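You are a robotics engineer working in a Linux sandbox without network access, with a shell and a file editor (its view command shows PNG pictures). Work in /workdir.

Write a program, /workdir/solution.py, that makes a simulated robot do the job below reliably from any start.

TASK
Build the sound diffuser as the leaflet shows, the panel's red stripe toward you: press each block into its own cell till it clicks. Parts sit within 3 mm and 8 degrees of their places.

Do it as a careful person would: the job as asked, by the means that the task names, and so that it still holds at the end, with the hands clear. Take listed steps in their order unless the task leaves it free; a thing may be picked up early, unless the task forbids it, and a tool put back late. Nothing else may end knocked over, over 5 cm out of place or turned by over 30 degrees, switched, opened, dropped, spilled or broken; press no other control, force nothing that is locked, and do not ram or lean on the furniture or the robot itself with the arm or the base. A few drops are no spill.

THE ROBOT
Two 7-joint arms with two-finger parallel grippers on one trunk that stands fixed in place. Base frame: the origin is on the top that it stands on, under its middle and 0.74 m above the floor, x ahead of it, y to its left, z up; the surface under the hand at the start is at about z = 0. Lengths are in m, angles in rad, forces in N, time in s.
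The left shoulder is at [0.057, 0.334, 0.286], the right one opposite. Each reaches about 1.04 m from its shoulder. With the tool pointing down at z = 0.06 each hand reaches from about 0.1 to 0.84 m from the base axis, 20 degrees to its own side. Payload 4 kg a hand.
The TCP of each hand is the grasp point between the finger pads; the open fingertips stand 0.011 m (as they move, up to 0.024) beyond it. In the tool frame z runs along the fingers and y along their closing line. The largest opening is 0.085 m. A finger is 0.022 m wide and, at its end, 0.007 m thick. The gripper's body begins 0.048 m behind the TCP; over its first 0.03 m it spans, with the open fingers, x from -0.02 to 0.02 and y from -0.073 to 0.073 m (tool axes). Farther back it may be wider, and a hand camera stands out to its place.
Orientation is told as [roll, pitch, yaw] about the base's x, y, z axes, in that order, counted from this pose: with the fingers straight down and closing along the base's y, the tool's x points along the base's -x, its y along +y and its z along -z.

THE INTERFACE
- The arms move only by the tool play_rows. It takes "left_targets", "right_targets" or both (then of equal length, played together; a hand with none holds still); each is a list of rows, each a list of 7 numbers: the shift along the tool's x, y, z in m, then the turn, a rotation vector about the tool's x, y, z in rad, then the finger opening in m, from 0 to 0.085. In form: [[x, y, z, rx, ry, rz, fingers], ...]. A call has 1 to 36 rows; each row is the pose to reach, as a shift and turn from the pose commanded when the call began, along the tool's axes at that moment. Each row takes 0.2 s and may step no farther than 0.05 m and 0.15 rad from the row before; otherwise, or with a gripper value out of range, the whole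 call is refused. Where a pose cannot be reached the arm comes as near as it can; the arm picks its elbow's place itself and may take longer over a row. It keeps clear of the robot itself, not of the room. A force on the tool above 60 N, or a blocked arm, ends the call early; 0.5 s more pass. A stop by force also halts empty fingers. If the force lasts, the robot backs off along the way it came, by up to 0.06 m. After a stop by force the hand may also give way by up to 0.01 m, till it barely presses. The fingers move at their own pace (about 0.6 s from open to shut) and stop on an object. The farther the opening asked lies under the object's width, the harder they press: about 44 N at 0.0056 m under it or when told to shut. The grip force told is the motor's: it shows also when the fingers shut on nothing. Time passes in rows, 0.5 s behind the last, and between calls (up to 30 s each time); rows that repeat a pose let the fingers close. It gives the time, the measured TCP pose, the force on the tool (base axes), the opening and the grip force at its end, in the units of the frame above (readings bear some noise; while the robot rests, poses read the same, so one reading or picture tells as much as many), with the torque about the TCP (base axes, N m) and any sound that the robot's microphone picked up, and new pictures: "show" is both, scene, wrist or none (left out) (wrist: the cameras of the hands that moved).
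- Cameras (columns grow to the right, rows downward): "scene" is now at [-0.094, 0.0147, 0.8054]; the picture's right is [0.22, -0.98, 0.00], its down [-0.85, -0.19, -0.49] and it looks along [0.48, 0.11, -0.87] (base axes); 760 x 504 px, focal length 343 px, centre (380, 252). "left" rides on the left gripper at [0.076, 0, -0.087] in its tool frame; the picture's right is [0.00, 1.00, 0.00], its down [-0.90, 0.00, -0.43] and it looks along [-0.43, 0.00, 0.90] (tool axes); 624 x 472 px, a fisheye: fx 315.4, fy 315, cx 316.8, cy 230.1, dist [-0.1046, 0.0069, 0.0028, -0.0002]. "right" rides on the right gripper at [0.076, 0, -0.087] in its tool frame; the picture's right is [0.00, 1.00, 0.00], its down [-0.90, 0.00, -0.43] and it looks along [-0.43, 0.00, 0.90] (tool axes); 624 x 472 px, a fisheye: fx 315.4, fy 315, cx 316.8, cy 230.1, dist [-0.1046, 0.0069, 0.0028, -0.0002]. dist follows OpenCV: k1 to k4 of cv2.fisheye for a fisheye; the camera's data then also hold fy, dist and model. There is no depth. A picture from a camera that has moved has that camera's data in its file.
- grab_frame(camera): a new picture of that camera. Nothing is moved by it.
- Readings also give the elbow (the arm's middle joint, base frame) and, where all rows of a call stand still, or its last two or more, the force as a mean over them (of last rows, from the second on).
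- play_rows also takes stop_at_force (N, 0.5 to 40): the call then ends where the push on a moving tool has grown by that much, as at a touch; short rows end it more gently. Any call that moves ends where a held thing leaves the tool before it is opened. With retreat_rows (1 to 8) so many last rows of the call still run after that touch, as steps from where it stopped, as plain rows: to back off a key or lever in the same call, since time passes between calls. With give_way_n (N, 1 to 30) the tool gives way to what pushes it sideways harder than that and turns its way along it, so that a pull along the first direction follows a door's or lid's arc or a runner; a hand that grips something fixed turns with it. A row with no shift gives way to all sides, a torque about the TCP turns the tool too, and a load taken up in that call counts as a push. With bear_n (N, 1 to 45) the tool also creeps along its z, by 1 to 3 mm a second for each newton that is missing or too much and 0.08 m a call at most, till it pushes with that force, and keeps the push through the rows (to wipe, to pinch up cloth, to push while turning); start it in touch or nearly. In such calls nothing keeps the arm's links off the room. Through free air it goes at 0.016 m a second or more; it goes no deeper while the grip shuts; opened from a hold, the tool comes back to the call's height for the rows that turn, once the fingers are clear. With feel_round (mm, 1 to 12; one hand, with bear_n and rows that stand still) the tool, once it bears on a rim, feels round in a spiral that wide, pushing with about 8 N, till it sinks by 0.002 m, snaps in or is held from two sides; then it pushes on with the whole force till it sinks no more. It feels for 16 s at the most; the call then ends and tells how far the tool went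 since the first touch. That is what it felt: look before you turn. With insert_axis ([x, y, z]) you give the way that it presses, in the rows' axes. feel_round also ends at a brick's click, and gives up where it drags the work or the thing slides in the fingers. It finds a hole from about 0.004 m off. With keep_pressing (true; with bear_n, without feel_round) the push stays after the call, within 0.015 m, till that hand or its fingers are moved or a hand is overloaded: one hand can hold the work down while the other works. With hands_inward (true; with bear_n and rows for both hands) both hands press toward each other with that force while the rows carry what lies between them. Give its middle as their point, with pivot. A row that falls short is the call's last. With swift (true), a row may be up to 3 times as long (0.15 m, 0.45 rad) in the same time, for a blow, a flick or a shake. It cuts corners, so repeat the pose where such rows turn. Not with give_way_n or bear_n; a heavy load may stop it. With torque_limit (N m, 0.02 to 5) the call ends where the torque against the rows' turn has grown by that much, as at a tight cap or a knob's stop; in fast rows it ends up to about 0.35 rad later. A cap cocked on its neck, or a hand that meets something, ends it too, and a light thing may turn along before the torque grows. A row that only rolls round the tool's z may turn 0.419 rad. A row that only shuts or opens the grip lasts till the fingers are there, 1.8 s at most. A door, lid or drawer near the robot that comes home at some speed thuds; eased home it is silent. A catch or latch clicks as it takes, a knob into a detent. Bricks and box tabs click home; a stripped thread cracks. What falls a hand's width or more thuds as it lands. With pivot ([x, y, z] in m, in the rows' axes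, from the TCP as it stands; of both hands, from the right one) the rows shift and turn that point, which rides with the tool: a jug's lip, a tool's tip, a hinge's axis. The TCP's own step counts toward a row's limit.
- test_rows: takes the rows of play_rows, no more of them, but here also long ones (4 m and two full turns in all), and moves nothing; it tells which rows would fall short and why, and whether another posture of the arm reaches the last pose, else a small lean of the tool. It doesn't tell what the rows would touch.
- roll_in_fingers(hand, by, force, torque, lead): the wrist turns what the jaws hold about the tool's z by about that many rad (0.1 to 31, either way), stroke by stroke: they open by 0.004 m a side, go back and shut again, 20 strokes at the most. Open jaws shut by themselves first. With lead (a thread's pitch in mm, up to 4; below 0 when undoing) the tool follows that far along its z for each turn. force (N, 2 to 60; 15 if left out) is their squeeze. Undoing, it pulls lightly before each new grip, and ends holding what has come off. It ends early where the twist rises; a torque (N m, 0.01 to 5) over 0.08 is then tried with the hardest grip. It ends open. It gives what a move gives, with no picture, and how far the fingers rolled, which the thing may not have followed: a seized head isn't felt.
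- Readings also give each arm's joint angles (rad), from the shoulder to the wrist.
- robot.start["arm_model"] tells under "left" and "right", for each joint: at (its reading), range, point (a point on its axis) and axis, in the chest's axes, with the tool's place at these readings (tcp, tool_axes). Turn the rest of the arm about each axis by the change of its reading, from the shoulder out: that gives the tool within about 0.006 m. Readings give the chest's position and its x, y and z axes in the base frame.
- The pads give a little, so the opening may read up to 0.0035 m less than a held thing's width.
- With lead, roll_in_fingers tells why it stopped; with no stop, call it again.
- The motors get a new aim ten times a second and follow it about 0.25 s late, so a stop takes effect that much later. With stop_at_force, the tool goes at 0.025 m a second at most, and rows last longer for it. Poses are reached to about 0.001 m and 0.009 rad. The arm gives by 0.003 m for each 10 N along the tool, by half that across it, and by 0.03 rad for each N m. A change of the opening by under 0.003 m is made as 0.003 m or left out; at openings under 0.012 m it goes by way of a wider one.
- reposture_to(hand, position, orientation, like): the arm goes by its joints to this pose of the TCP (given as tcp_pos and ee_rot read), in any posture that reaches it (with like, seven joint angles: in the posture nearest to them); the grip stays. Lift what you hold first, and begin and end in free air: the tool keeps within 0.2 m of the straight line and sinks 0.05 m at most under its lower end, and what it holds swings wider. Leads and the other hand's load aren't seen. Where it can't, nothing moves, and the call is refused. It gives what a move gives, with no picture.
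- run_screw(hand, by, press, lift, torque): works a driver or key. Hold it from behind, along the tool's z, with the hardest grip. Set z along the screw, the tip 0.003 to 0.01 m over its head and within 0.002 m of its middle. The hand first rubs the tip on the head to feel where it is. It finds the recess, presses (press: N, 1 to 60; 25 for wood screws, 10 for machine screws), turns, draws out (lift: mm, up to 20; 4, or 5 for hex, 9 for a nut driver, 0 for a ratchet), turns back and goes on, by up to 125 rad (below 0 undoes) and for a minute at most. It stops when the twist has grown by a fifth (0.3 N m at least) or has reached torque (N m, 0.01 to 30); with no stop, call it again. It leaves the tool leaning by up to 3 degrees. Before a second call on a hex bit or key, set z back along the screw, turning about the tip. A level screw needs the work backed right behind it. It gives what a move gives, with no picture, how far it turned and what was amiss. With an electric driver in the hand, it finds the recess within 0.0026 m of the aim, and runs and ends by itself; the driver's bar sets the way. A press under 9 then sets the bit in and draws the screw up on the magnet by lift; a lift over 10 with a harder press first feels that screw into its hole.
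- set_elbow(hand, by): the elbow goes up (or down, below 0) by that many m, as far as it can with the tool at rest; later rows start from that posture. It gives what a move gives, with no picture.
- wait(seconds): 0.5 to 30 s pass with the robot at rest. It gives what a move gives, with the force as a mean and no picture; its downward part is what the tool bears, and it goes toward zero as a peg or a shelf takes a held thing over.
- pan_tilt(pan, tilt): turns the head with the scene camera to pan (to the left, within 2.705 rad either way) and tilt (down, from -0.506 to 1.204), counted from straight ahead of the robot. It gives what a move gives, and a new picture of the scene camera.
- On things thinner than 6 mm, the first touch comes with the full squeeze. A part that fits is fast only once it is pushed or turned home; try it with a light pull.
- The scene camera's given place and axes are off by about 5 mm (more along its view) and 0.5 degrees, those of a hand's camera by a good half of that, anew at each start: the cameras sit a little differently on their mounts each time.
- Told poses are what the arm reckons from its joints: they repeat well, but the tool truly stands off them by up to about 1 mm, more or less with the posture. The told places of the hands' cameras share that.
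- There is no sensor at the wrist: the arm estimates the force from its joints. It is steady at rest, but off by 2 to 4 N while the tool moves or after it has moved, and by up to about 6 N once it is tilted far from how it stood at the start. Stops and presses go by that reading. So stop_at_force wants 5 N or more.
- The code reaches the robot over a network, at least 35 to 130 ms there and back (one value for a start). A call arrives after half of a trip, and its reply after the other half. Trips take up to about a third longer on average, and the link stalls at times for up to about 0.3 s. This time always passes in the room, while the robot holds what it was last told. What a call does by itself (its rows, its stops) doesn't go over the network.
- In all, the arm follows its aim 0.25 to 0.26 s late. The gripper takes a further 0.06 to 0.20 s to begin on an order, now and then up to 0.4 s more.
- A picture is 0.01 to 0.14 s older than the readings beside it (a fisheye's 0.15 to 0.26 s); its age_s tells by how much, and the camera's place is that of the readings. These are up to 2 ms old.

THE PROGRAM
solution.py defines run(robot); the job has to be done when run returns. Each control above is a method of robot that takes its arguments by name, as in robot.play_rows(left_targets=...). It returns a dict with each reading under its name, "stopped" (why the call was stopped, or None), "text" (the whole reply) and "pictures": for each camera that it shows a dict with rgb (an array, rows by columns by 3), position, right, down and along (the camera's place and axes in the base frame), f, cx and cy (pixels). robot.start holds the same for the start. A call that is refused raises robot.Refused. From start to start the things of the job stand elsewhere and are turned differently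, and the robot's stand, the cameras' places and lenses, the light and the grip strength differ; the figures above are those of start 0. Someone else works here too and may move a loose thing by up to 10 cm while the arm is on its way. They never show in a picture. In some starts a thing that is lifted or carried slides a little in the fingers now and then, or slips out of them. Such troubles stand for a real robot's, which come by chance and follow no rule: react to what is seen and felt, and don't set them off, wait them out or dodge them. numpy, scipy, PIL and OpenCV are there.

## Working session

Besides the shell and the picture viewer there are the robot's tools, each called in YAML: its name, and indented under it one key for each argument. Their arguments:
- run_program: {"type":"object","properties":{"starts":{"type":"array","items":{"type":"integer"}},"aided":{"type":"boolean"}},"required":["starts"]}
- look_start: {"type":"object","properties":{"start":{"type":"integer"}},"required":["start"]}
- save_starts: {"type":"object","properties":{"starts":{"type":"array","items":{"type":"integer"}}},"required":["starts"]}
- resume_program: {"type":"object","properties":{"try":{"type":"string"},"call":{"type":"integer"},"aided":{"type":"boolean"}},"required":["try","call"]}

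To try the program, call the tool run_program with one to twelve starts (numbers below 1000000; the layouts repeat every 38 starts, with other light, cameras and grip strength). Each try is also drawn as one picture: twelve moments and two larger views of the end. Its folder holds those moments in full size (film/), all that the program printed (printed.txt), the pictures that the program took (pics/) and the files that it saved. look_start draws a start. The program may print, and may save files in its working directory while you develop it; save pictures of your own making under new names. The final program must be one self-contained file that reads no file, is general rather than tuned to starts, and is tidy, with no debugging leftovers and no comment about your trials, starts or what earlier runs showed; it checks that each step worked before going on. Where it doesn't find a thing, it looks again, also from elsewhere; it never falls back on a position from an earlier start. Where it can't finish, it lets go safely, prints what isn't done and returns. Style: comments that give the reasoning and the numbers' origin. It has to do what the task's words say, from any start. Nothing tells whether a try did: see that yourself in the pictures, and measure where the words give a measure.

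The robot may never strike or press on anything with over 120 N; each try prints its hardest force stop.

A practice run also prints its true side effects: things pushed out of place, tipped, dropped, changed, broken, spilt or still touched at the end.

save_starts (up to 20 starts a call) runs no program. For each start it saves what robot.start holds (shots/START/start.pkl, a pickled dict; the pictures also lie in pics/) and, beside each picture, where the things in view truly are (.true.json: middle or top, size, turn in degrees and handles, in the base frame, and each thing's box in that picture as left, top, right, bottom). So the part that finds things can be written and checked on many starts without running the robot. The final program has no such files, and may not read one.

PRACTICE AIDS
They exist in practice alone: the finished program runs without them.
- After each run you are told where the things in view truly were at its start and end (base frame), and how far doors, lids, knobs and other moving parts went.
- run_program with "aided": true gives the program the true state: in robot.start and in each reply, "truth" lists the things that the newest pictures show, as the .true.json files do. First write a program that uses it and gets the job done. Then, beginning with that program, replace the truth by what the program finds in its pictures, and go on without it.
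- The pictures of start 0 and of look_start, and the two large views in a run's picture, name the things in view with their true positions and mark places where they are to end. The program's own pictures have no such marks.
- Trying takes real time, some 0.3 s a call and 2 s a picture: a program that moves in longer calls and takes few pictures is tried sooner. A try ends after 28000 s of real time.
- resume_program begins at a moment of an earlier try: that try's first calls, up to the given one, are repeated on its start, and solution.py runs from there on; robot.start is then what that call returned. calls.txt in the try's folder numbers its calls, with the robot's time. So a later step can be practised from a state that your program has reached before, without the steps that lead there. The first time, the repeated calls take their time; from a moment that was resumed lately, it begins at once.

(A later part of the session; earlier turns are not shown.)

```bash
cd /workdir; ls dev dev/parts runs; cat dev/parts/10_geom.py dev/parts/20_arm.py
```

```text
dev:
build.sh
col.py
common.py
core.py
kin_test.py
mini.py
o0.jpg
o19.jpg
parts
sheet.py
sheet0.jpg
sheet12.jpg
sheet18.jpg
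sheet2.py
sheet24.jpg
sheet30.jpg
sheet36.jpg
sheet6.jpg
t_f.py
t_panel.py
v.jpg
v.png
v2.jpg
view.py

dev/parts:
10_geom.py
20_arm.py
30_view.py

runs:
002_start1
004_start0
005_start0
005_start2
006_start0
007_start0
008_start0
009_start10
009_start19
009_start28
009_start3
009_start30
009_start31
009_start6
009_start7
import itertools
from collections import namedtuple

import cv2
import numpy as np
from scipy.optimize import least_squares, linear_sum_assignment
from scipy.spatial.transform import Rotation

# ---------------------------------------------------------------- the kit
# Lengths are in m. The kit's sizes were measured on the parts; where the parts are is
# always taken from the pictures.
SIDE = 0.038                      # every block is this square
LENGTH = {"white": 0.030, "yellow": 0.055, "teal": 0.080, "brown": 0.105}  # leaflet's order
COUNT = {"white": 5, "yellow": 4, "teal": 4, "brown": 4}                   # leaflet's parts list
COLS, ROWS = 5, 4                 # cells along the stripe, and away from it
PITCH, WALL, RIM = 0.041, 0.002, 0.012
BOARD_TOP, CELL_FLOOR, PANEL_TOP = 0.009, 0.027, 0.039
PANEL_HALF = np.array([COLS, ROWS]) * PITCH / 2 - WALL / 2 + RIM
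BOARD_HALF = np.array([0.340, 0.135])  # the building board, with the panel in its middle
STRIPE_HALF = np.array([0.0295, 0.0037])

UP = np.array([0.0, 0.0, 1.0])
DOWN_R = np.diag([-1.0, 1.0, -1.0])    # the tool's axes at roll = pitch = yaw = 0


class Failed(Exception):
    """A step did not work; the caller looks again or gives up."""


# ---------------------------------------------------------------- poses and boxes
def unit(v):
    return v / (np.linalg.norm(v, axis=-1, keepdims=True) + 1e-12)


def rot(v):
    """Rotation matrix (or a stack of them) of a rotation vector."""
    v = np.asarray(v, float)
    return cv2.Rodrigues(v)[0] if v.ndim == 1 else Rotation.from_rotvec(v).as_matrix()


def rotvec(R):
    return Rotation.from_matrix(R).as_rotvec()


def angle(Ra, Rb):
    return float(np.arccos(np.clip((np.trace(Ra.T @ Rb) - 1) / 2, -1, 1)))


def swing(a, b):
    """Rotation vector of the shortest turn from direction a to direction b."""
    n = np.cross(a, b)
    return unit(n) * np.arctan2(np.linalg.norm(n), a @ b)


def tool(yaw=0.0, pitch=0.0):
    """Tool axes; a negative pitch swings the fingers away from the hand camera."""
    return rot(UP * yaw) @ rot([0.0, pitch, 0.0]) @ DOWN_R


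class Pose(namedtuple("Pose", "p R")):
    """A place and axes (the columns of R)."""

    def __matmul__(self, other):
        return Pose(self.p + self.R @ other.p, self.R @ other.R)

    def inv(self):
        return Pose(-self.R.T @ self.p, self.R.T)

    def shifted(self, d):
        return Pose(self.p + d, self.R)

    def apply(self, points):
        return points @ self.R.T + self.p


CORNERS = np.array(list(itertools.product((-1.0, 1.0), repeat=3)))


class Boxes(namedtuple("Boxes", "c R h")):
    """A stack of boxes: middles, axes and half sizes."""

    @staticmethod
    def spans(rows):
        """From rows of x0, x1, y0, y1, z0, z1."""
        s = np.array(rows, float).reshape(-1, 3, 2)
        return Boxes(s.mean(2), np.tile(np.eye(3), (len(s), 1, 1)), np.abs(s[..., 1] - s[..., 0]) / 2)

    @staticmethod
    def join(parts):
        return Boxes(*(np.concatenate(f) for f in zip(Boxes.spans([]), *parts)))

    def at(self, *poses):
        """These boxes carried to each of the poses, pose by pose."""
        p, R = np.array([a.p for a in poses]), np.array([a.R for a in poses])
        return Boxes((p[:, None] + np.einsum("nij,mj->nmi", R, self.c)).reshape(-1, 3),
                     (R[:, None] @ self.R[None]).reshape(-1, 3, 3), np.tile(self.h, (len(p), 1)))

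    def corners(self):
        return self.c[:, None] + np.einsum("nij,nkj->nki", self.R, CORNERS * self.h[:, None])

    def gaps(self, other, far=0.03):
        """Each box's clearance from the other boxes (separating axes), capped at far."""
        out = np.full(len(self.c), far)
        reach = [np.einsum("nij,nj->ni", np.abs(b.R), b.h) for b in (self, other)]
        near = np.abs(self.c[:, None] - other.c[None]) < reach[0][:, None] + reach[1][None] + far
        i, j = np.nonzero(near.all(2))
        if len(i):
            A, B = self.R[i].transpose(0, 2, 1), other.R[j].transpose(0, 2, 1)
            axes = np.concatenate([A, B, unit(np.cross(A[:, :, None], B[:, None])).reshape(-1, 9, 3)], 1)
            gap = (np.abs(axes @ (other.c[j] - self.c[i])[..., None])
                   - np.abs(axes @ self.R[i]) @ self.h[i][..., None]
                   - np.abs(axes @ other.R[j]) @ other.h[j][..., None])[..., 0]
            gap[np.linalg.norm(axes, axis=2) < 0.5] = -1.0  # parallel edges give no axis
            np.minimum.at(out, i, gap.max(1))
        return out

    def hide(self, eye, points):
        """Which of the points lie behind one of the boxes, seen from the eye."""
        o = np.einsum("nji,nj->ni", self.R, eye - self.c)[:, None]
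        d = np.einsum("nji,mj->nmi", self.R, points - eye) + 1e-12
        a, b = (-self.h[:, None] - o) / d, (self.h[:, None] - o) / d
        enter, leave = np.minimum(a, b).max(2), np.maximum(a, b).min(2)
        return ((enter < leave) & (enter < 0.995) & (leave > 0)).any(0)


def half_size(colour):
    return np.array([SIDE, SIDE, LENGTH[colour]]) / 2


class Block:
    """A block; the z axis of its pose runs along its length."""

    def __init__(self, colour, pose):
        self.colour, self.pose, self.half = colour, pose, half_size(colour)

    def box(self, grow=0.0):
        return Boxes(self.pose.p[None], self.pose.R[None], self.half[None] + grow)


# ---------------------------------------------------------------- the hand and the arm
OPEN = 0.085
ROW_SHIFT, ROW_TURN = 0.045, 0.14  # just under what one row may step
WRIST = 0.31                       # from the TCP back to the wrist's middle (arm model)


def tip_reach(opening):
    """How far the fingertips stand beyond the TCP: they swing on links 57 mm long,
    from 24 mm when shut to 11 mm when open."""
    return 0.0243 - 0.057 + np.sqrt(0.057 ** 2 - (opening / 2 - 0.006) ** 2)


def hand_boxes(opening):
    """The hand's outline in the tool's axes, measured with the other hand's camera."""
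    y, t = opening / 2, tip_reach(opening)
    rows = []
    for s in (-1, 1):
        rows += [[-0.011, 0.011, s * y, s * (y + 0.0075), t - 0.038, t],              # pad
                 [-0.009, 0.009, s * y, s * (y + 0.014), t - 0.040, t - 0.005],        # its back
                 [-0.017, 0.017, s * y, s * (y + 0.033), t - 0.062, t - 0.038]]        # knuckle
    wide = max(0.069, y + 0.033)
    rows += [[-0.020, 0.020, -wide, wide, -0.100, -0.048],       # palm and links
             [-0.040, 0.040, -0.040, 0.040, -WRIST, -0.098],     # housing and wrist
             [-0.053, -0.030, -0.020, 0.020, -0.122, -0.084],    # plug box
             [0.035, 0.102, -0.020, 0.020, -0.128, -0.084],      # hand camera
             [0.035, 0.082, -0.047, 0.047, -0.172, -0.134]]      # sensor head
    return Boxes.spans(rows)


def line(a, b, step=ROW_SHIFT, turns=0):
    """Poses from a (left out) to b, a row apart. The lean and the turn about the vertical
    change evenly, so the fingers keep pointing downward; turns adds whole turns, to go
    the other way round."""
    leans = [swing(-UP, x.R[:, 2]) for x in (a, b)]
    yaws = [rotvec(rot(-lean) @ x.R @ DOWN_R)[2] for lean, x in zip(leans, (a, b))]
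    turn = (yaws[1] - yaws[0] + np.pi) % (2 * np.pi) - np.pi
    turn -= np.copysign(2 * np.pi * turns, turn)
    lean = np.linalg.norm(leans[1] - leans[0])
    n = int(max(np.linalg.norm(b.p - a.p) / step, (np.hypot(turn, lean) + 0.3 * lean) / ROW_TURN)) + 1
    return [Pose(a.p + (b.p - a.p) * k, rot(leans[0] + (leans[1] - leans[0]) * k) @ tool(yaws[0] + turn * k))
            for k in np.arange(1, n + 1) / n]


class Arm:
    """One arm: its kinematics, its latest readings and the pose it was last told."""

    def __init__(self, robot, name):
        self.robot, self.name = robot, name
        self.side = 1.0 if name == "left" else -1.0
        model, chest = robot.start["arm_model"][name], np.array(robot.start["chest position"])
        self.zero, self.range = np.array(model["at"]), np.array(model["range"])
        self.points, self.axes = np.array(model["point"]) + chest, unit(np.array(model["axis"]))
        self.tcp = Pose(np.array(model["tcp"]) + chest, np.array(model["tool_axes"]).T)
        self.shoulder = self.points[1]
        self.read(robot.start)
        self.aim, self.opening = self.pose, OPEN
        self.held = None  # the Block in the fingers, its pose in the tool's axes

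    def read(self, reply):
        get = lambda key: np.array(reply[f"{self.name}_{key}"])
        self.pose = Pose(get("tcp_pos"), Rotation.from_euler("xyz", get("ee_rot")).as_matrix() @ DOWN_R)
        self.q, self.force, self.width = get("joint angles"), get("ft_force"), float(get("gripper_width"))

    def forward(self, q):
        """The tool's pose, and each joint's point and axis, at these joint angles."""
        R, t, points, axes = np.eye(3), np.zeros(3), np.empty((7, 3)), np.empty((7, 3))
        for i in range(7):
            points[i], axes[i] = R @ self.points[i] + t, R @ self.axes[i]
            R = R @ rot(self.axes[i] * (q[i] - self.zero[i]))
            t = points[i] - R @ self.points[i]
        return Pose(t, R) @ self.tcp, points, axes

    def follow(self, q, poses):
        """Predict the joints along a path: the arm goes by least joint motion. Gives the last
        joint angles and the links' points for each pose, or None where the path comes near a
        joint's end (the arm would then swing its elbow far out to make up for it)."""
        margin = np.array([0.15, 0.15, 0.15, 0.04, 0.15, 0.08, 0.15])
        low = np.minimum(self.range[:, 0] + margin, q - 0.01)
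        high = np.maximum(self.range[:, 1] - margin, q + 0.01)
        low[3] = min(0.25, q[3] - 0.01)  # a nearly straight elbow follows badly
        links = []
        now, points, axes = self.forward(q)
        for goal in poses:
            for _ in range(8):
                error = np.r_[goal.p - now.p, cv2.Rodrigues(goal.R @ now.R.T)[0][:, 0]]
                if np.abs(error[:3]).max() < 0.001 and np.abs(error[3:]).max() < 0.004:
                    break
                J = np.vstack([np.cross(axes, now.p - points).T, axes.T])
                step = J.T @ np.linalg.solve(J @ J.T + 1e-5 * np.eye(6), error)
                q = q + step * min(1.0, 0.12 / np.abs(step).max())
                now, points, axes = self.forward(q)
            else:
                return None
            if (q < low).any() or (q > high).any():
                return None
            links.append(points[[1, 3, 5]])
        return q, np.array(links)

    def play(self, poses, opening=None, hold=0, **options):
        """Go through the poses, then stand for hold rows. Gives the last reply."""
        self.opening = self.opening if opening is None else opening
        poses = list(poses) + [(poses or [self.aim])[-1]] * hold
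        while poses:
            rows, back = [], self.aim.inv()
            for pose in poses[:36]:
                local = back @ pose
                row = np.r_[local.p, rotvec(local.R), self.opening]
                if rows and np.linalg.norm(row[3:6] - rows[-1][3:6]) > 0.149:
                    break  # far from the call's first pose, rotation vectors step wider
                rows.append(row)
            reply = getattr(self.robot, "play_rows")(
                **{f"{self.name}_targets": np.round(rows, 6).tolist()}, show="none", **options)
            self.read(reply)
            self.aim, poses = poses[len(rows) - 1], poses[len(rows):]
            if reply["stopped"] or options.get("bear_n"):
                # The robot now counts from where the tool got to.
                kept = not options.get("bear_n") and angle(self.aim.R, self.pose.R) < 0.02
                self.aim = Pose(self.pose.p, self.aim.R if kept else self.pose.R)
                break
        return reply
```

```bash
cd /workdir; cat dev/parts/30_view.py; cat dev/common.py dev/view.py dev/t_panel.py; cat solution.py
```

```text
# ---------------------------------------------------------------- pictures
def ramp(x, zero, one):
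    """Evidence from -1 to 1 that is 0 at x = zero and 1 at x = one."""
    return np.clip((x - zero) / (one - zero), -1, 1)


def lookup(image, uv):
    """The image's values at pixel places of any shape; 0 outside it."""
    flat = uv.reshape(-1, 2).astype(np.float32)
    padded = np.vstack([flat, np.zeros((-len(flat) % 256, 2), np.float32)]).reshape(-1, 256, 2)
    out = cv2.remap(image, padded, None, cv2.INTER_LINEAR)
    return out.reshape((-1,) + image.shape[2:])[:len(flat)].reshape(uv.shape[:-1] + image.shape[2:])


def fill_hull(mask, uv, value):
    hull = cv2.convexHull(np.clip(uv.reshape(-1, 2), -2000, 2000).astype(np.float32))
    cv2.fillConvexPoly(mask, np.round(hull * 4).astype(np.int32), value, shift=2)


def grid(xs, ys, z):
    x, y = np.meshgrid(xs, ys)
    return np.stack([x, y, np.full_like(x, z)], -1)


# A box's edges as pairs of corners, its faces as corners (-x, +x, -y, +y, -z, +z), and
# the two faces at each edge.
EDGES = np.array([(a, b) for a in range(8) for b in range(a) if np.abs(CORNERS[a] - CORNERS[b]).sum() == 2])
FACES = np.array([np.nonzero(CORNERS[:, k] == s)[0] for k in range(3) for s in (-1, 1)])
EDGE_FACES = np.array([[f for f in range(6) if set(e) <= set(FACES[f])] for e in EDGES])


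def edge_points(corners, n):
    """n points along each edge, for corners of shape (..., 8, dimensions)."""
    k = ((np.arange(n) + 0.5) / n)[:, None]
    return corners[..., EDGES[:, 0], None, :] * (1 - k) + corners[..., EDGES[:, 1], None, :] * k


class View:
    """A picture with its camera. Colours are logarithms, so shade only shifts them."""

    def __init__(self, picture, arm=None):
        self.lens = {k: v for k, v in picture.items() if k != "rgb"}
        axes = np.stack([picture[k] for k in ("right", "down", "along")], 1)
        self.told = Pose(np.array(picture["position"], float), Rotation.from_matrix(axes).as_matrix())
        self.log = np.log(cv2.GaussianBlur(picture["rgb"].astype(np.float32), (0, 0), 0.6) + 4)
        self.tool, self.opening = (arm.pose, arm.width) if arm else (None, None)
        self.mount(np.zeros(6))

    def mount(self, error, masks=True):
        """Allow for the camera's mounting error: a shift and a turn in its own axes."""
        self.pose = self.told @ Pose(error[:3], rot(error[3:]))
        if not masks:
            return
        # free: 1 where the room shows, 0.5 on the pads, 0 on the rest of the hand and off the lens.
        free = np.ones(self.log.shape[:2], np.float32)
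        if self.tool is not None:
            outline = self.project(edge_points(hand_boxes(self.opening).at(self.tool).corners(), 8))
            for i in (0, 1, 3, 4, 2, 5, 6):
                fill_hull(free, outline[i], 0.0 if i in (2, 5, 6) else 0.5)
            v, u = np.indices(free.shape)
            free[np.hypot(u - self.lens["cx"], v - self.lens["cy"]) > 300] = 0  # the fisheye's black rim
        self.free = cv2.erode(free, np.ones((5, 5), np.uint8))
        # Bench, board and panel are all equally rosy, so their median takes out the colour cast.
        log, free = self.at(grid(np.arange(0.1, 0.9, 0.01), np.arange(-0.17, 0.3, 0.01), 0.0))
        rosy = self.rosy(log[free > 0.9], 0.0)
        self.cast = float(np.median(rosy)) if len(rosy) > 20 else -0.05

    def project(self, points):
        d = (points - self.pose.p) @ self.pose.R
        lens = self.lens
        if lens.get("model") == "fisheye":
            r = np.hypot(d[..., 0], d[..., 1]) + 1e-12
            theta = np.minimum(np.arctan2(r, d[..., 2]), 1.7)
            scale = theta * np.polyval(np.r_[np.array(lens["dist"])[::-1], 1.0], theta ** 2) / r
        else:
            scale = 1 / np.maximum(d[..., 2], 1e-3)
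        return d[..., :2] * scale[..., None] * [lens["f"], lens.get("fy", lens["f"])] + [lens["cx"], lens["cy"]]

    def at(self, points):
        """The colours seen toward these points, and how free the sight is."""
        uv = self.project(points)
        return lookup(self.log, uv), lookup(self.free, uv)

    def rosy(self, log, cast=None):
        """Red and blue against green, weighted so that neither sun nor sky light changes it:
        0 on bench, board and panel, 0.04 on white, 0.22 on brown, -0.35 on yellow blocks."""
        return log[..., 0] - 1.74 * log[..., 1] + 0.74 * log[..., 2] - (self.cast if cast is None else cast)

    def looks(self, colour, log, pixel=None):
        """Evidence (-1 to 1) that these colours belong to a block of that colour. The limits lie
        midway between the measured colours. White is hardly rosier than the bench, so in an
        image (with pixel m per pixel) it also counts where it is brighter than all round it."""
        red, blue, rosy = log[..., 0] - log[..., 1], log[..., 2] - log[..., 1], self.rosy(log)
        if colour == "teal":
            return ramp(red, -0.17, -0.27)
        if colour == "yellow":
            return np.minimum(ramp(rosy, -0.11, -0.17), ramp(blue, -0.30, -0.40))
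        if colour == "brown":
            return np.minimum.reduce([ramp(rosy, 0.11, 0.16), ramp(red, 0.15, 0.23), ramp(red, 0.85, 0.75)])
        pale = np.minimum.reduce([ramp(blue, -0.23, -0.17), ramp(np.abs(rosy - 0.03), 0.12, 0.08)])
        if pixel is None:
            return pale
        light = cv2.GaussianBlur(log[..., 2], (0, 0), 0.001 / pixel)
        bright = cv2.morphologyEx(light, cv2.MORPH_TOPHAT, np.ones((int(0.065 / pixel) | 1,) * 2, np.uint8))
        rosy = cv2.GaussianBlur(rosy, (0, 0), 0.0015 / pixel)
        return np.minimum(pale, (ramp(bright, 0.07, 0.14) + ramp(rosy, 0.018, 0.036)) / 2)


# ---------------------------------------------------------------- the panel
# The panel's own axes: origin on the bench under its middle, y toward the red stripe, z up.
STRIPE_Y = PANEL_HALF[1] - RIM / 2 + 0.0005


def flat_pose(x, y, yaw):
    return Pose(np.array([x, y, 0.0]), rot(UP * yaw))


def flat_numbers(pose):
    return np.array([pose.p[0], pose.p[1], np.arctan2(pose.R[1, 0], pose.R[0, 0])])


def cell_pose(cell, colour):
    """A seated block's pose in the panel's axes. Rows and columns count as on the leaflet:
    with the stripe toward the reader, from the far left cell."""
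    row, col = cell
    return Pose(np.array([((COLS - 1) / 2 - col) * PITCH, (row - (ROWS - 1) / 2) * PITCH,
                          CELL_FLOOR + LENGTH[colour] / 2]), np.eye(3))


def find_panel(view, near=None):
    """The panel's rough pose, by matching its dark wood and red stripe against a view from
    above: all over the bench and any way round, or finely near a given pose. None if unseen."""
    if near is None:
        pixel, middle, half, yaws = 0.004, np.array([0.45, 0.0]), 0.42, np.arange(0, 2 * np.pi, 0.05)
    else:
        pixel, middle, half, yaws = 0.001, near.p[:2], 0.17, flat_numbers(near)[2] + np.arange(-0.08, 0.081, 0.01)
    steps = np.arange(-half, half, pixel)
    log, free = view.at(grid(middle[0] + steps, middle[1] + steps, PANEL_TOP))
    red, rosy, seen = log[..., 0] - log[..., 1], view.rosy(log), free > 0.9
    wood = np.minimum(ramp(red, 0.23, 0.29), ramp(np.abs(rosy), 0.12, 0.08))
    light = log[..., 1] - cv2.GaussianBlur(log[..., 1], (0, 0), 0.003 / pixel)
    image = np.dstack([wood, np.clip(ramp(rosy, 0.15, 0.4), 0, 1), ramp(light, 0.0, 0.1)]) * seen[..., None]
    steps_in = np.arange(-0.148, 0.148, pixel)
    best = (0.0, None)
    for yaw in yaws:
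        xy = (grid(steps_in, steps_in, 0.0) @ rot(UP * yaw))[..., :2]
        out = (np.abs(xy) - PANEL_HALF).max(-1)
        stripe = (np.abs(xy - [0, STRIPE_Y]) < STRIPE_HALF).all(-1)
        off_wall = np.abs((xy / PITCH + np.array([COLS, ROWS]) / 2 + 0.5) % 1 - 0.5).min(-1) * PITCH
        mean = lambda mask: mask / max(mask.sum(), 1)
        template = np.dstack([mean(out < 0) - mean((out > 0) & (out < 0.02)), mean(stripe),
                              mean((out < -RIM - 0.003) & (off_wall < WALL / 2)) * (near is not None)])
        _, score, _, at = cv2.minMaxLoc(cv2.matchTemplate(image.astype(np.float32), template.astype(np.float32),
                                                          cv2.TM_CCORR))
        if score > best[0]:
            best = (score, flat_pose(*(middle + steps[list(at)] - steps_in[0]), yaw))
    return best[1] if best[0] > 1.0 else None


def panel_marks():
    """Lines on the panel's top that can be measured: each cell's sides and the stripe's. For
    each its middle, the way across it, its half length and its kind."""
    marks = []
    for axis, (n, m) in enumerate(((COLS, ROWS), (ROWS, COLS))):
        across, along = np.eye(3)[axis], np.eye(3)[1 - axis]
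        for i, j in itertools.product(range(n + 1), range(m)):
            side = (i == n) - (i == 0)
            middle = across * ((i - n / 2) * PITCH - side * WALL / 2) + along * (j - (m - 1) / 2) * PITCH
            marks.append((middle, across * (side or 1), 0.011, "rim" if side else "wall"))
        for side in (-1, 1):
            marks.append((np.array([0, STRIPE_Y, 0]) + across * side * STRIPE_HALF[axis], -side * across,
                          0.6 * STRIPE_HALF[1 - axis], "stripe"))
    middle, across, length, kind = (np.array(f) for f in zip(*marks))
    return middle + UP * PANEL_TOP, across, length, kind


def measure_marks(view, panel, cover=None):
    """Where the marks show in this view: their middles and ways across in the panel's axes,
    and the unit rays (camera's axes) along which they were seen. cover: boxes that may hide them."""
    middle, across, length, kind = panel_marks()
    step, offsets = 0.0002, np.arange(-30, 31)  # 6 mm to either side
    along = np.cross(UP, across)[:, None] * length[:, None, None] * np.linspace(-1, 1, 9)[:, None]
    points = panel.apply((middle[:, None] + along)[:, None] + (across[:, None] * offsets[:, None] * step)[:, :, None])
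    log, free = view.at(points)
    seen = free.min((1, 2)) > 0.9
    if cover is not None and len(cover.c):
        ends = points[:, 10:-10:20, ::4]
        seen &= ~cover.hide(view.pose.p, ends.reshape(-1, 3)).reshape(len(ends), -1).any(1)
    light, rosy = log[..., 1].mean(2), view.rosy(log).mean(2)
    ahead = lambda profile, n: profile[:, 12 + n:len(offsets) - 12 + n]
    # A wall's top is a bright line; the rim is brighter than the cell, the stripe rosier than the rim.
    response = np.where((kind == "wall")[:, None],
                        np.sqrt(np.clip(ahead(light, 0) - ahead(light, -9), 0, None)
                                * np.clip(ahead(light, 0) - ahead(light, 9), 0, None)),
                        np.where((kind == "rim")[:, None], ahead(light, 3) - ahead(light, -3),
                                 ahead(rosy, 3) - ahead(rosy, -3)))
    peak = response.argmax(1)
    seen &= (response.max(1) > 0.05) & (peak > 0) & (peak < response.shape[1] - 1)
    found = panel.apply(middle + across * (offsets[12 + peak] * step)[:, None])
    return middle[seen], across[seen], unit(found[seen] - view.pose.p) @ view.pose.R


def mark_errors(camera, panel, marks):
    """By how many mm the measured marks miss the panel's lines, across them."""
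    middle, across, rays = marks
    eye = panel.inv() @ camera
    rays = rays @ eye.R.T
    hit = eye.p + rays * ((PANEL_TOP - eye.p[2]) / rays[:, 2])[:, None]
    return ((hit - middle) * across).sum(1) * 1000


def fit_panel(view, panel, cover=None, spread=(0.002, 0.002, 0.01)):
    """The panel's pose as this view shows it, starting from one that is good to the spread."""
    start = flat_numbers(panel)
    for _ in range(2):
        marks = measure_marks(view, panel, cover)
        if len(marks[0]) < 4:
            break
        fit = least_squares(lambda x: np.r_[mark_errors(view.pose, flat_pose(*(start + x * spread)), marks), 0.3 * x],
                            np.zeros(3), loss="cauchy", f_scale=0.4)
        panel = flat_pose(*(start + fit.x * spread))
    return panel


def calibrate(views, panel):
    """A hand camera's mounting error and the panel's pose, from views of the panel with the
    wrist turned differently: the error turns with the wrist and the panel does not. Gives both
    and the median miss in mm."""
    spread = np.array([0.003] * 3 + [0.006] * 3 + [0.01, 0.01, 0.05])  # the told errors; a rough panel
    start = np.r_[np.zeros(6), flat_numbers(panel)]
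    seen_at = [find_panel(view, panel) or panel for view in views]
    x = np.zeros(9)
    for _ in range(3):
        marks = [measure_marks(view, fit_panel(view, pose)) for view, pose in zip(views, seen_at)]

        def errors(x):
            e = start + x * spread
            error, pose = Pose(e[:3], rot(e[3:6])), flat_pose(*e[6:])
            return np.concatenate([mark_errors(v.told @ error, pose, m) for v, m in zip(views, marks)] + [0.4 * x])

        x = least_squares(errors, least_squares(errors, x).x, loss="cauchy", f_scale=0.5).x
        e = start + x * spread
        seen_at = [flat_pose(*e[6:])] * len(views)
        for view in views:
            view.mount(e[:6])
    misses = np.abs(errors(x)[:-9])
    return e[:6], seen_at[0], float(np.median(misses)) if len(misses) > 20 * len(views) else np.inf


import pickle, json, numpy as np, cv2
def load(s): return pickle.load(open(f'/workdir/shots/{s}/start.pkl','rb'))
def truth(s):
    T={}
    for c in ('scene','left','right'):
        for t in json.load(open(f'/workdir/shots/{s}/pics/000_{c}.true.json'))['things']:
            T[(t['name'],tuple(t.get('centre',t.get('top'))))]=t
    return list(T.values())
def project(p,X):
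    X=np.asarray(X,float); d=X-np.asarray(p['position'])
    x=d@np.asarray(p['right']);y=d@np.asarray(p['down']);z=d@np.asarray(p['along'])
    if p.get('model')=='fisheye':
        r=np.hypot(x,y)+1e-12; th=np.arctan2(r,z); k=p['dist']; t2=th*th
        td=th*(1+t2*(k[0]+t2*(k[1]+t2*(k[2]+t2*k[3]))))
        return np.stack([p['cx']+p['f']*td*x/r,p['cy']+p['fy']*td*y/r],-1)
    return np.stack([p['cx']+p['f']*x/z,p['cy']+p['f']*y/z],-1)
def ortho(p,x0,x1,y0,y1,z,res):
    xs=np.arange(x1,x0,-res);ys=np.arange(y1,y0,-res)
    G=np.stack(list(np.meshgrid(xs,ys,indexing='ij'))+[np.full((len(xs),len(ys)),z)],-1)
    uv=project(p,G).astype(np.float32)
    return cv2.remap(p['rgb'],uv[...,0],uv[...,1],cv2.INTER_CUBIC)
import sys,pickle,glob,cv2,numpy as np
d=sys.argv[1]; idx=[int(i) for i in sys.argv[2].split(',')]; sc=float(sys.argv[3]) if len(sys.argv)>3 else 1
F=sorted(glob.glob(d+'/pics/*.png'))
ims=[cv2.resize(cv2.imread(F[i]),(int(624*sc),int(472*sc)),interpolation=cv2.INTER_CUBIC) for i in idx]
for im,i in zip(ims,idx): cv2.putText(im,F[i].split('/')[-1],(5,20),0,0.6,(0,255,255),2)
n=int(sys.argv[4]) if len(sys.argv)>4 else 2
while len(ims)%n: ims.append(np.zeros_like(ims[0]))
cv2.imwrite('/workdir/dev/v.jpg',np.vstack([np.hstack(ims[i:i+n]) for i in range(0,len(ims),n)]),[1,92])
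from core import *
import pickle,time,common
class FA:
    def __init__(s,pose,w): s.pose=Pose(*pose); s.width=w
def loadviews(s,run='009'):
    return [View(p,None if c=='scene' else FA(pose,w)) for c,p,r,pose,w in pickle.load(open(f'/workdir/runs/{run}_start{s}/views.pkl','rb'))]
if __name__=='__main__':
  np.set_printoptions(precision=2,suppress=True,linewidth=150)
  out=[]
  for s in range(38):
    v=View(common.load(s)['pictures']['scene']); p=find_panel(v); out.append(flat_numbers(p)*[1e3,1e3,57.3] if p else [0,0,999])
  out=np.array(out); print(out.min(0),out.max(0),np.round(out[:,2]))
  for s in (3,6,7,10,30,31):
    V=loadviews(s); t=time.time(); p=find_panel(V[0]); 
    e,pn,miss=calibrate(V[5:8],p)
    print(s,flat_numbers(p)*[1e3,1e3,57.3],flat_numbers(pn)*[1e3,1e3,57.3],e*1e3,'%.2f'%miss,'%.1fs'%(time.time()-t))
    for v in V[2:3]+V[5:8]:
        v.mount(e); q=fit_panel(v,pn); m=measure_marks(v,q); r=mark_errors(v.pose,q,m)
        print('    ',(flat_numbers(q)-flat_numbers(pn))*[1e3,1e3,57.3],len(r),np.percentile(abs(r),[50,90]))
import itertools
from collections import namedtuple

import cv2
import numpy as np
from scipy.optimize import least_squares, linear_sum_assignment
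from scipy.spatial.transform import Rotation

# ---------------------------------------------------------------- the kit
# Lengths are in m. The kit's sizes were measured on the parts; where the parts are is
# always taken from the pictures.
SIDE = 0.038                      # every block is this square
LENGTH = {"white": 0.030, "yellow": 0.055, "teal": 0.080, "brown": 0.105}  # leaflet's order
COUNT = {"white": 5, "yellow": 4, "teal": 4, "brown": 4}                   # leaflet's parts list
COLS, ROWS = 5, 4                 # cells along the stripe, and away from it
PITCH, WALL, RIM = 0.041, 0.002, 0.012
BOARD_TOP, CELL_FLOOR, PANEL_TOP = 0.009, 0.027, 0.039
PANEL_HALF = np.array([COLS, ROWS]) * PITCH / 2 - WALL / 2 + RIM
BOARD_HALF = np.array([0.340, 0.135])  # the building board, with the panel in its middle
STRIPE_HALF = np.array([0.0295, 0.0037])

UP = np.array([0.0, 0.0, 1.0])
DOWN_R = np.diag([-1.0, 1.0, -1.0])    # the tool's axes at roll = pitch = yaw = 0


class Failed(Exception):
    """A step did not work; the caller looks again or gives up."""


# ---------------------------------------------------------------- poses and boxes
def unit(v):
    return v / (np.linalg.norm(v, axis=-1, keepdims=True) + 1e-12)


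def rot(v):
    """Rotation matrix (or a stack of them) of a rotation vector."""
    v = np.asarray(v, float)
    return cv2.Rodrigues(v)[0] if v.ndim == 1 else Rotation.from_rotvec(v).as_matrix()


def rotvec(R):
    return Rotation.from_matrix(R).as_rotvec()


def angle(Ra, Rb):
    return float(np.arccos(np.clip((np.trace(Ra.T @ Rb) - 1) / 2, -1, 1)))


def swing(a, b):
    """Rotation vector of the shortest turn from direction a to direction b."""
    n = np.cross(a, b)
    return unit(n) * np.arctan2(np.linalg.norm(n), a @ b)


def tool(yaw=0.0, pitch=0.0):
    """Tool axes; a negative pitch swings the fingers away from the hand camera."""
    return rot(UP * yaw) @ rot([0.0, pitch, 0.0]) @ DOWN_R


class Pose(namedtuple("Pose", "p R")):
    """A place and axes (the columns of R)."""

    def __matmul__(self, other):
        return Pose(self.p + self.R @ other.p, self.R @ other.R)

    def inv(self):
        return Pose(-self.R.T @ self.p, self.R.T)

    def shifted(self, d):
        return Pose(self.p + d, self.R)

    def apply(self, points):
        return points @ self.R.T + self.p


CORNERS = np.array(list(itertools.product((-1.0, 1.0), repeat=3)))


class Boxes(namedtuple("Boxes", "c R h")):
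    """A stack of boxes: middles, axes and half sizes."""

    @staticmethod
    def spans(rows):
        """From rows of x0, x1, y0, y1, z0, z1."""
        s = np.array(rows, float).reshape(-1, 3, 2)
        return Boxes(s.mean(2), np.tile(np.eye(3), (len(s), 1, 1)), np.abs(s[..., 1] - s[..., 0]) / 2)

    @staticmethod
    def join(parts):
        return Boxes(*(np.concatenate(f) for f in zip(Boxes.spans([]), *parts)))

    def at(self, *poses):
        """These boxes carried to each of the poses, pose by pose."""
        p, R = np.array([a.p for a in poses]), np.array([a.R for a in poses])
        return Boxes((p[:, None] + np.einsum("nij,mj->nmi", R, self.c)).reshape(-1, 3),
                     (R[:, None] @ self.R[None]).reshape(-1, 3, 3), np.tile(self.h, (len(p), 1)))

    def corners(self):
        return self.c[:, None] + np.einsum("nij,nkj->nki", self.R, CORNERS * self.h[:, None])

    def gaps(self, other, far=0.03):
        """Each box's clearance from the other boxes (separating axes), capped at far."""
        out = np.full(len(self.c), far)
        reach = [np.einsum("nij,nj->ni", np.abs(b.R), b.h) for b in (self, other)]
        near = np.abs(self.c[:, None] - other.c[None]) < reach[0][:, None] + reach[1][None] + far
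        i, j = np.nonzero(near.all(2))
        if len(i):
            A, B = self.R[i].transpose(0, 2, 1), other.R[j].transpose(0, 2, 1)
            axes = np.concatenate([A, B, unit(np.cross(A[:, :, None], B[:, None])).reshape(-1, 9, 3)], 1)
            gap = (np.abs(axes @ (other.c[j] - self.c[i])[..., None])
                   - np.abs(axes @ self.R[i]) @ self.h[i][..., None]
                   - np.abs(axes @ other.R[j]) @ other.h[j][..., None])[..., 0]
            gap[np.linalg.norm(axes, axis=2) < 0.5] = -1.0  # parallel edges give no axis
            np.minimum.at(out, i, gap.max(1))
        return out

    def hide(self, eye, points):
        """Which of the points lie behind one of the boxes, seen from the eye."""
        o = np.einsum("nji,nj->ni", self.R, eye - self.c)[:, None]
        d = np.einsum("nji,mj->nmi", self.R, points - eye) + 1e-12
        a, b = (-self.h[:, None] - o) / d, (self.h[:, None] - o) / d
        enter, leave = np.minimum(a, b).max(2), np.maximum(a, b).min(2)
        return ((enter < leave) & (enter < 0.995) & (leave > 0)).any(0)


def half_size(colour):
    return np.array([SIDE, SIDE, LENGTH[colour]]) / 2


class Block:
    """A block; the z axis of its pose runs along its length."""

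    def __init__(self, colour, pose):
        self.colour, self.pose, self.half = colour, pose, half_size(colour)

    def box(self, grow=0.0):
        return Boxes(self.pose.p[None], self.pose.R[None], self.half[None] + grow)


# ---------------------------------------------------------------- the hand and the arm
OPEN = 0.085
ROW_SHIFT, ROW_TURN = 0.045, 0.14  # just under what one row may step
WRIST = 0.31                       # from the TCP back to the wrist's middle (arm model)


def tip_reach(opening):
    """How far the fingertips stand beyond the TCP: they swing on links 57 mm long,
    from 24 mm when shut to 11 mm when open."""
    return 0.0243 - 0.057 + np.sqrt(0.057 ** 2 - (opening / 2 - 0.006) ** 2)


def hand_boxes(opening):
    """The hand's outline in the tool's axes, measured with the other hand's camera."""
    y, t = opening / 2, tip_reach(opening)
    rows = []
    for s in (-1, 1):
        rows += [[-0.011, 0.011, s * y, s * (y + 0.0075), t - 0.038, t],              # pad
                 [-0.009, 0.009, s * y, s * (y + 0.014), t - 0.040, t - 0.005],        # its back
                 [-0.017, 0.017, s * y, s * (y + 0.033), t - 0.062, t - 0.038]]        # knuckle
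    wide = max(0.069, y + 0.033)
    rows += [[-0.020, 0.020, -wide, wide, -0.100, -0.048],       # palm and links
             [-0.040, 0.040, -0.040, 0.040, -WRIST, -0.098],     # housing and wrist
             [-0.053, -0.030, -0.020, 0.020, -0.122, -0.084],    # plug box
             [0.035, 0.102, -0.020, 0.020, -0.128, -0.084],      # hand camera
             [0.035, 0.082, -0.047, 0.047, -0.172, -0.134]]      # sensor head
    return Boxes.spans(rows)


def line(a, b, step=ROW_SHIFT, turns=0):
    """Poses from a (left out) to b, a row apart. The lean and the turn about the vertical
    change evenly, so the fingers keep pointing downward; turns adds whole turns, to go
    the other way round."""
    leans = [swing(-UP, x.R[:, 2]) for x in (a, b)]
    yaws = [rotvec(rot(-lean) @ x.R @ DOWN_R)[2] for lean, x in zip(leans, (a, b))]
    turn = (yaws[1] - yaws[0] + np.pi) % (2 * np.pi) - np.pi
    turn -= np.copysign(2 * np.pi * turns, turn)
    lean = np.linalg.norm(leans[1] - leans[0])
    n = int(max(np.linalg.norm(b.p - a.p) / step, (np.hypot(turn, lean) + 0.3 * lean) / ROW_TURN)) + 1
    return [Pose(a.p + (b.p - a.p) * k, rot(leans[0] + (leans[1] - leans[0]) * k) @ tool(yaws[0] + turn * k))
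            for k in np.arange(1, n + 1) / n]


class Arm:
    """One arm: its kinematics, its latest readings and the pose it was last told."""

    def __init__(self, robot, name):
        self.robot, self.name = robot, name
        self.side = 1.0 if name == "left" else -1.0
        model, chest = robot.start["arm_model"][name], np.array(robot.start["chest position"])
        self.zero, self.range = np.array(model["at"]), np.array(model["range"])
        self.points, self.axes = np.array(model["point"]) + chest, unit(np.array(model["axis"]))
        self.tcp = Pose(np.array(model["tcp"]) + chest, np.array(model["tool_axes"]).T)
        self.shoulder = self.points[1]
        self.read(robot.start)
        self.aim, self.opening = self.pose, OPEN
        self.held = None  # the Block in the fingers, its pose in the tool's axes

    def read(self, reply):
        get = lambda key: np.array(reply[f"{self.name}_{key}"])
        self.pose = Pose(get("tcp_pos"), Rotation.from_euler("xyz", get("ee_rot")).as_matrix() @ DOWN_R)
        self.q, self.force, self.width = get("joint angles"), get("ft_force"), float(get("gripper_width"))

    def forward(self, q):
        """The tool's pose, and each joint's point and axis, at these joint angles."""
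        R, t, points, axes = np.eye(3), np.zeros(3), np.empty((7, 3)), np.empty((7, 3))
        for i in range(7):
            points[i], axes[i] = R @ self.points[i] + t, R @ self.axes[i]
            R = R @ rot(self.axes[i] * (q[i] - self.zero[i]))
            t = points[i] - R @ self.points[i]
        return Pose(t, R) @ self.tcp, points, axes

    def follow(self, q, poses):
        """Predict the joints along a path: the arm goes by least joint motion. Gives the last
        joint angles and the links' points for each pose, or None where the path comes near a
        joint's end (the arm would then swing its elbow far out to make up for it)."""
        margin = np.array([0.15, 0.15, 0.15, 0.04, 0.15, 0.08, 0.15])
        low = np.minimum(self.range[:, 0] + margin, q - 0.01)
        high = np.maximum(self.range[:, 1] - margin, q + 0.01)
        low[3] = min(0.25, q[3] - 0.01)  # a nearly straight elbow follows badly
        links = []
        now, points, axes = self.forward(q)
        for goal in poses:
            for _ in range(8):
                error = np.r_[goal.p - now.p, cv2.Rodrigues(goal.R @ now.R.T)[0][:, 0]]
                if np.abs(error[:3]).max() < 0.001 and np.abs(error[3:]).max() < 0.004:
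                    break
                J = np.vstack([np.cross(axes, now.p - points).T, axes.T])
                step = J.T @ np.linalg.solve(J @ J.T + 1e-5 * np.eye(6), error)
                q = q + step * min(1.0, 0.12 / np.abs(step).max())
                now, points, axes = self.forward(q)
            else:
                return None
            if (q < low).any() or (q > high).any():
                return None
            links.append(points[[1, 3, 5]])
        return q, np.array(links)

    def play(self, poses, opening=None, hold=0, **options):
        """Go through the poses, then stand for hold rows. Gives the last reply."""
        self.opening = self.opening if opening is None else opening
        poses = list(poses) + [(poses or [self.aim])[-1]] * hold
        while poses:
            rows, back = [], self.aim.inv()
            for pose in poses[:36]:
                local = back @ pose
                row = np.r_[local.p, rotvec(local.R), self.opening]
                if rows and np.linalg.norm(row[3:6] - rows[-1][3:6]) > 0.149:
                    break  # far from the call's first pose, rotation vectors step wider
                rows.append(row)
            reply = getattr(self.robot, "play_rows")(
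                **{f"{self.name}_targets": np.round(rows, 6).tolist()}, show="none", **options)
            self.read(reply)
            self.aim, poses = poses[len(rows) - 1], poses[len(rows):]
            if reply["stopped"] or options.get("bear_n"):
                # The robot now counts from where the tool got to.
                kept = not options.get("bear_n") and angle(self.aim.R, self.pose.R) < 0.02
                self.aim = Pose(self.pose.p, self.aim.R if kept else self.pose.R)
                break
        return reply


import pickle,time
def run(robot):
    L,Rr=Arm(robot,'left'),Arm(robot,'right'); out=[]; t0=time.time()
    def go(a,p,R,turns=0):
        path=line(a.aim,Pose(np.array(p,float),R),turns=turns); f=a.follow(a.q,path)
        if f is None: print('no way',a.name,p); return False
        r=a.play(path,hold=2); print(a.name,p,'%.4f'%np.linalg.norm(a.pose.p-p),np.round(a.q-f[0],2).max(),r['stopped']) if np.linalg.norm(a.pose.p-p)>0.002 else 0; return True
    def pic(c,a):
        r=robot.grab_frame(camera=c); out.append((c,r['pictures'][c],{k:v for k,v in r.items() if k!='pictures'},tuple(a.pose),a.width))
    go(Rr,[0.3,Rr.aim.p[1],0.34],tool()); go(Rr,[0.25,-0.42,0.33],tool()); go(L,[0.25,0.45,0.33],tool())
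    robot.pan_tilt(pan=0.0,tilt=1.05); pic('scene',L)
    for p,R in [([0.2,0.1,0.25],tool(0,0.1)),([0.42,0.08,0.25],tool()),([0.6,0.1,0.25],tool(0,-0.1)),([0.73,0.06,0.24],tool(0,-0.45)),
                ([0.44,0,0.16],tool(0,0.1)),([0.42,0.01,0.16],tool(1.57,0.1)),([0.40,-0.01,0.16],tool(3.0,0.1)),([0.25,0.45,0.33],tool())]:
        if go(L,p,R) and p[1]<0.4: pic('left',L)
    for p,R in [([0.22,-0.1,0.25],tool(0,0.1)),([0.44,-0.01,0.16],tool(0,0.1)),([0.42,-0.03,0.16],tool(-1.57,0.1)),([0.58,-0.04,0.24],tool(-1.57,-0.3)),([0.40,-0.01,0.16],tool(-3.0,0.1))]:
        if go(Rr,p,R): pic('right',Rr)
    pickle.dump(out,open('views.pkl','wb')); print('real',time.time()-t0)
```

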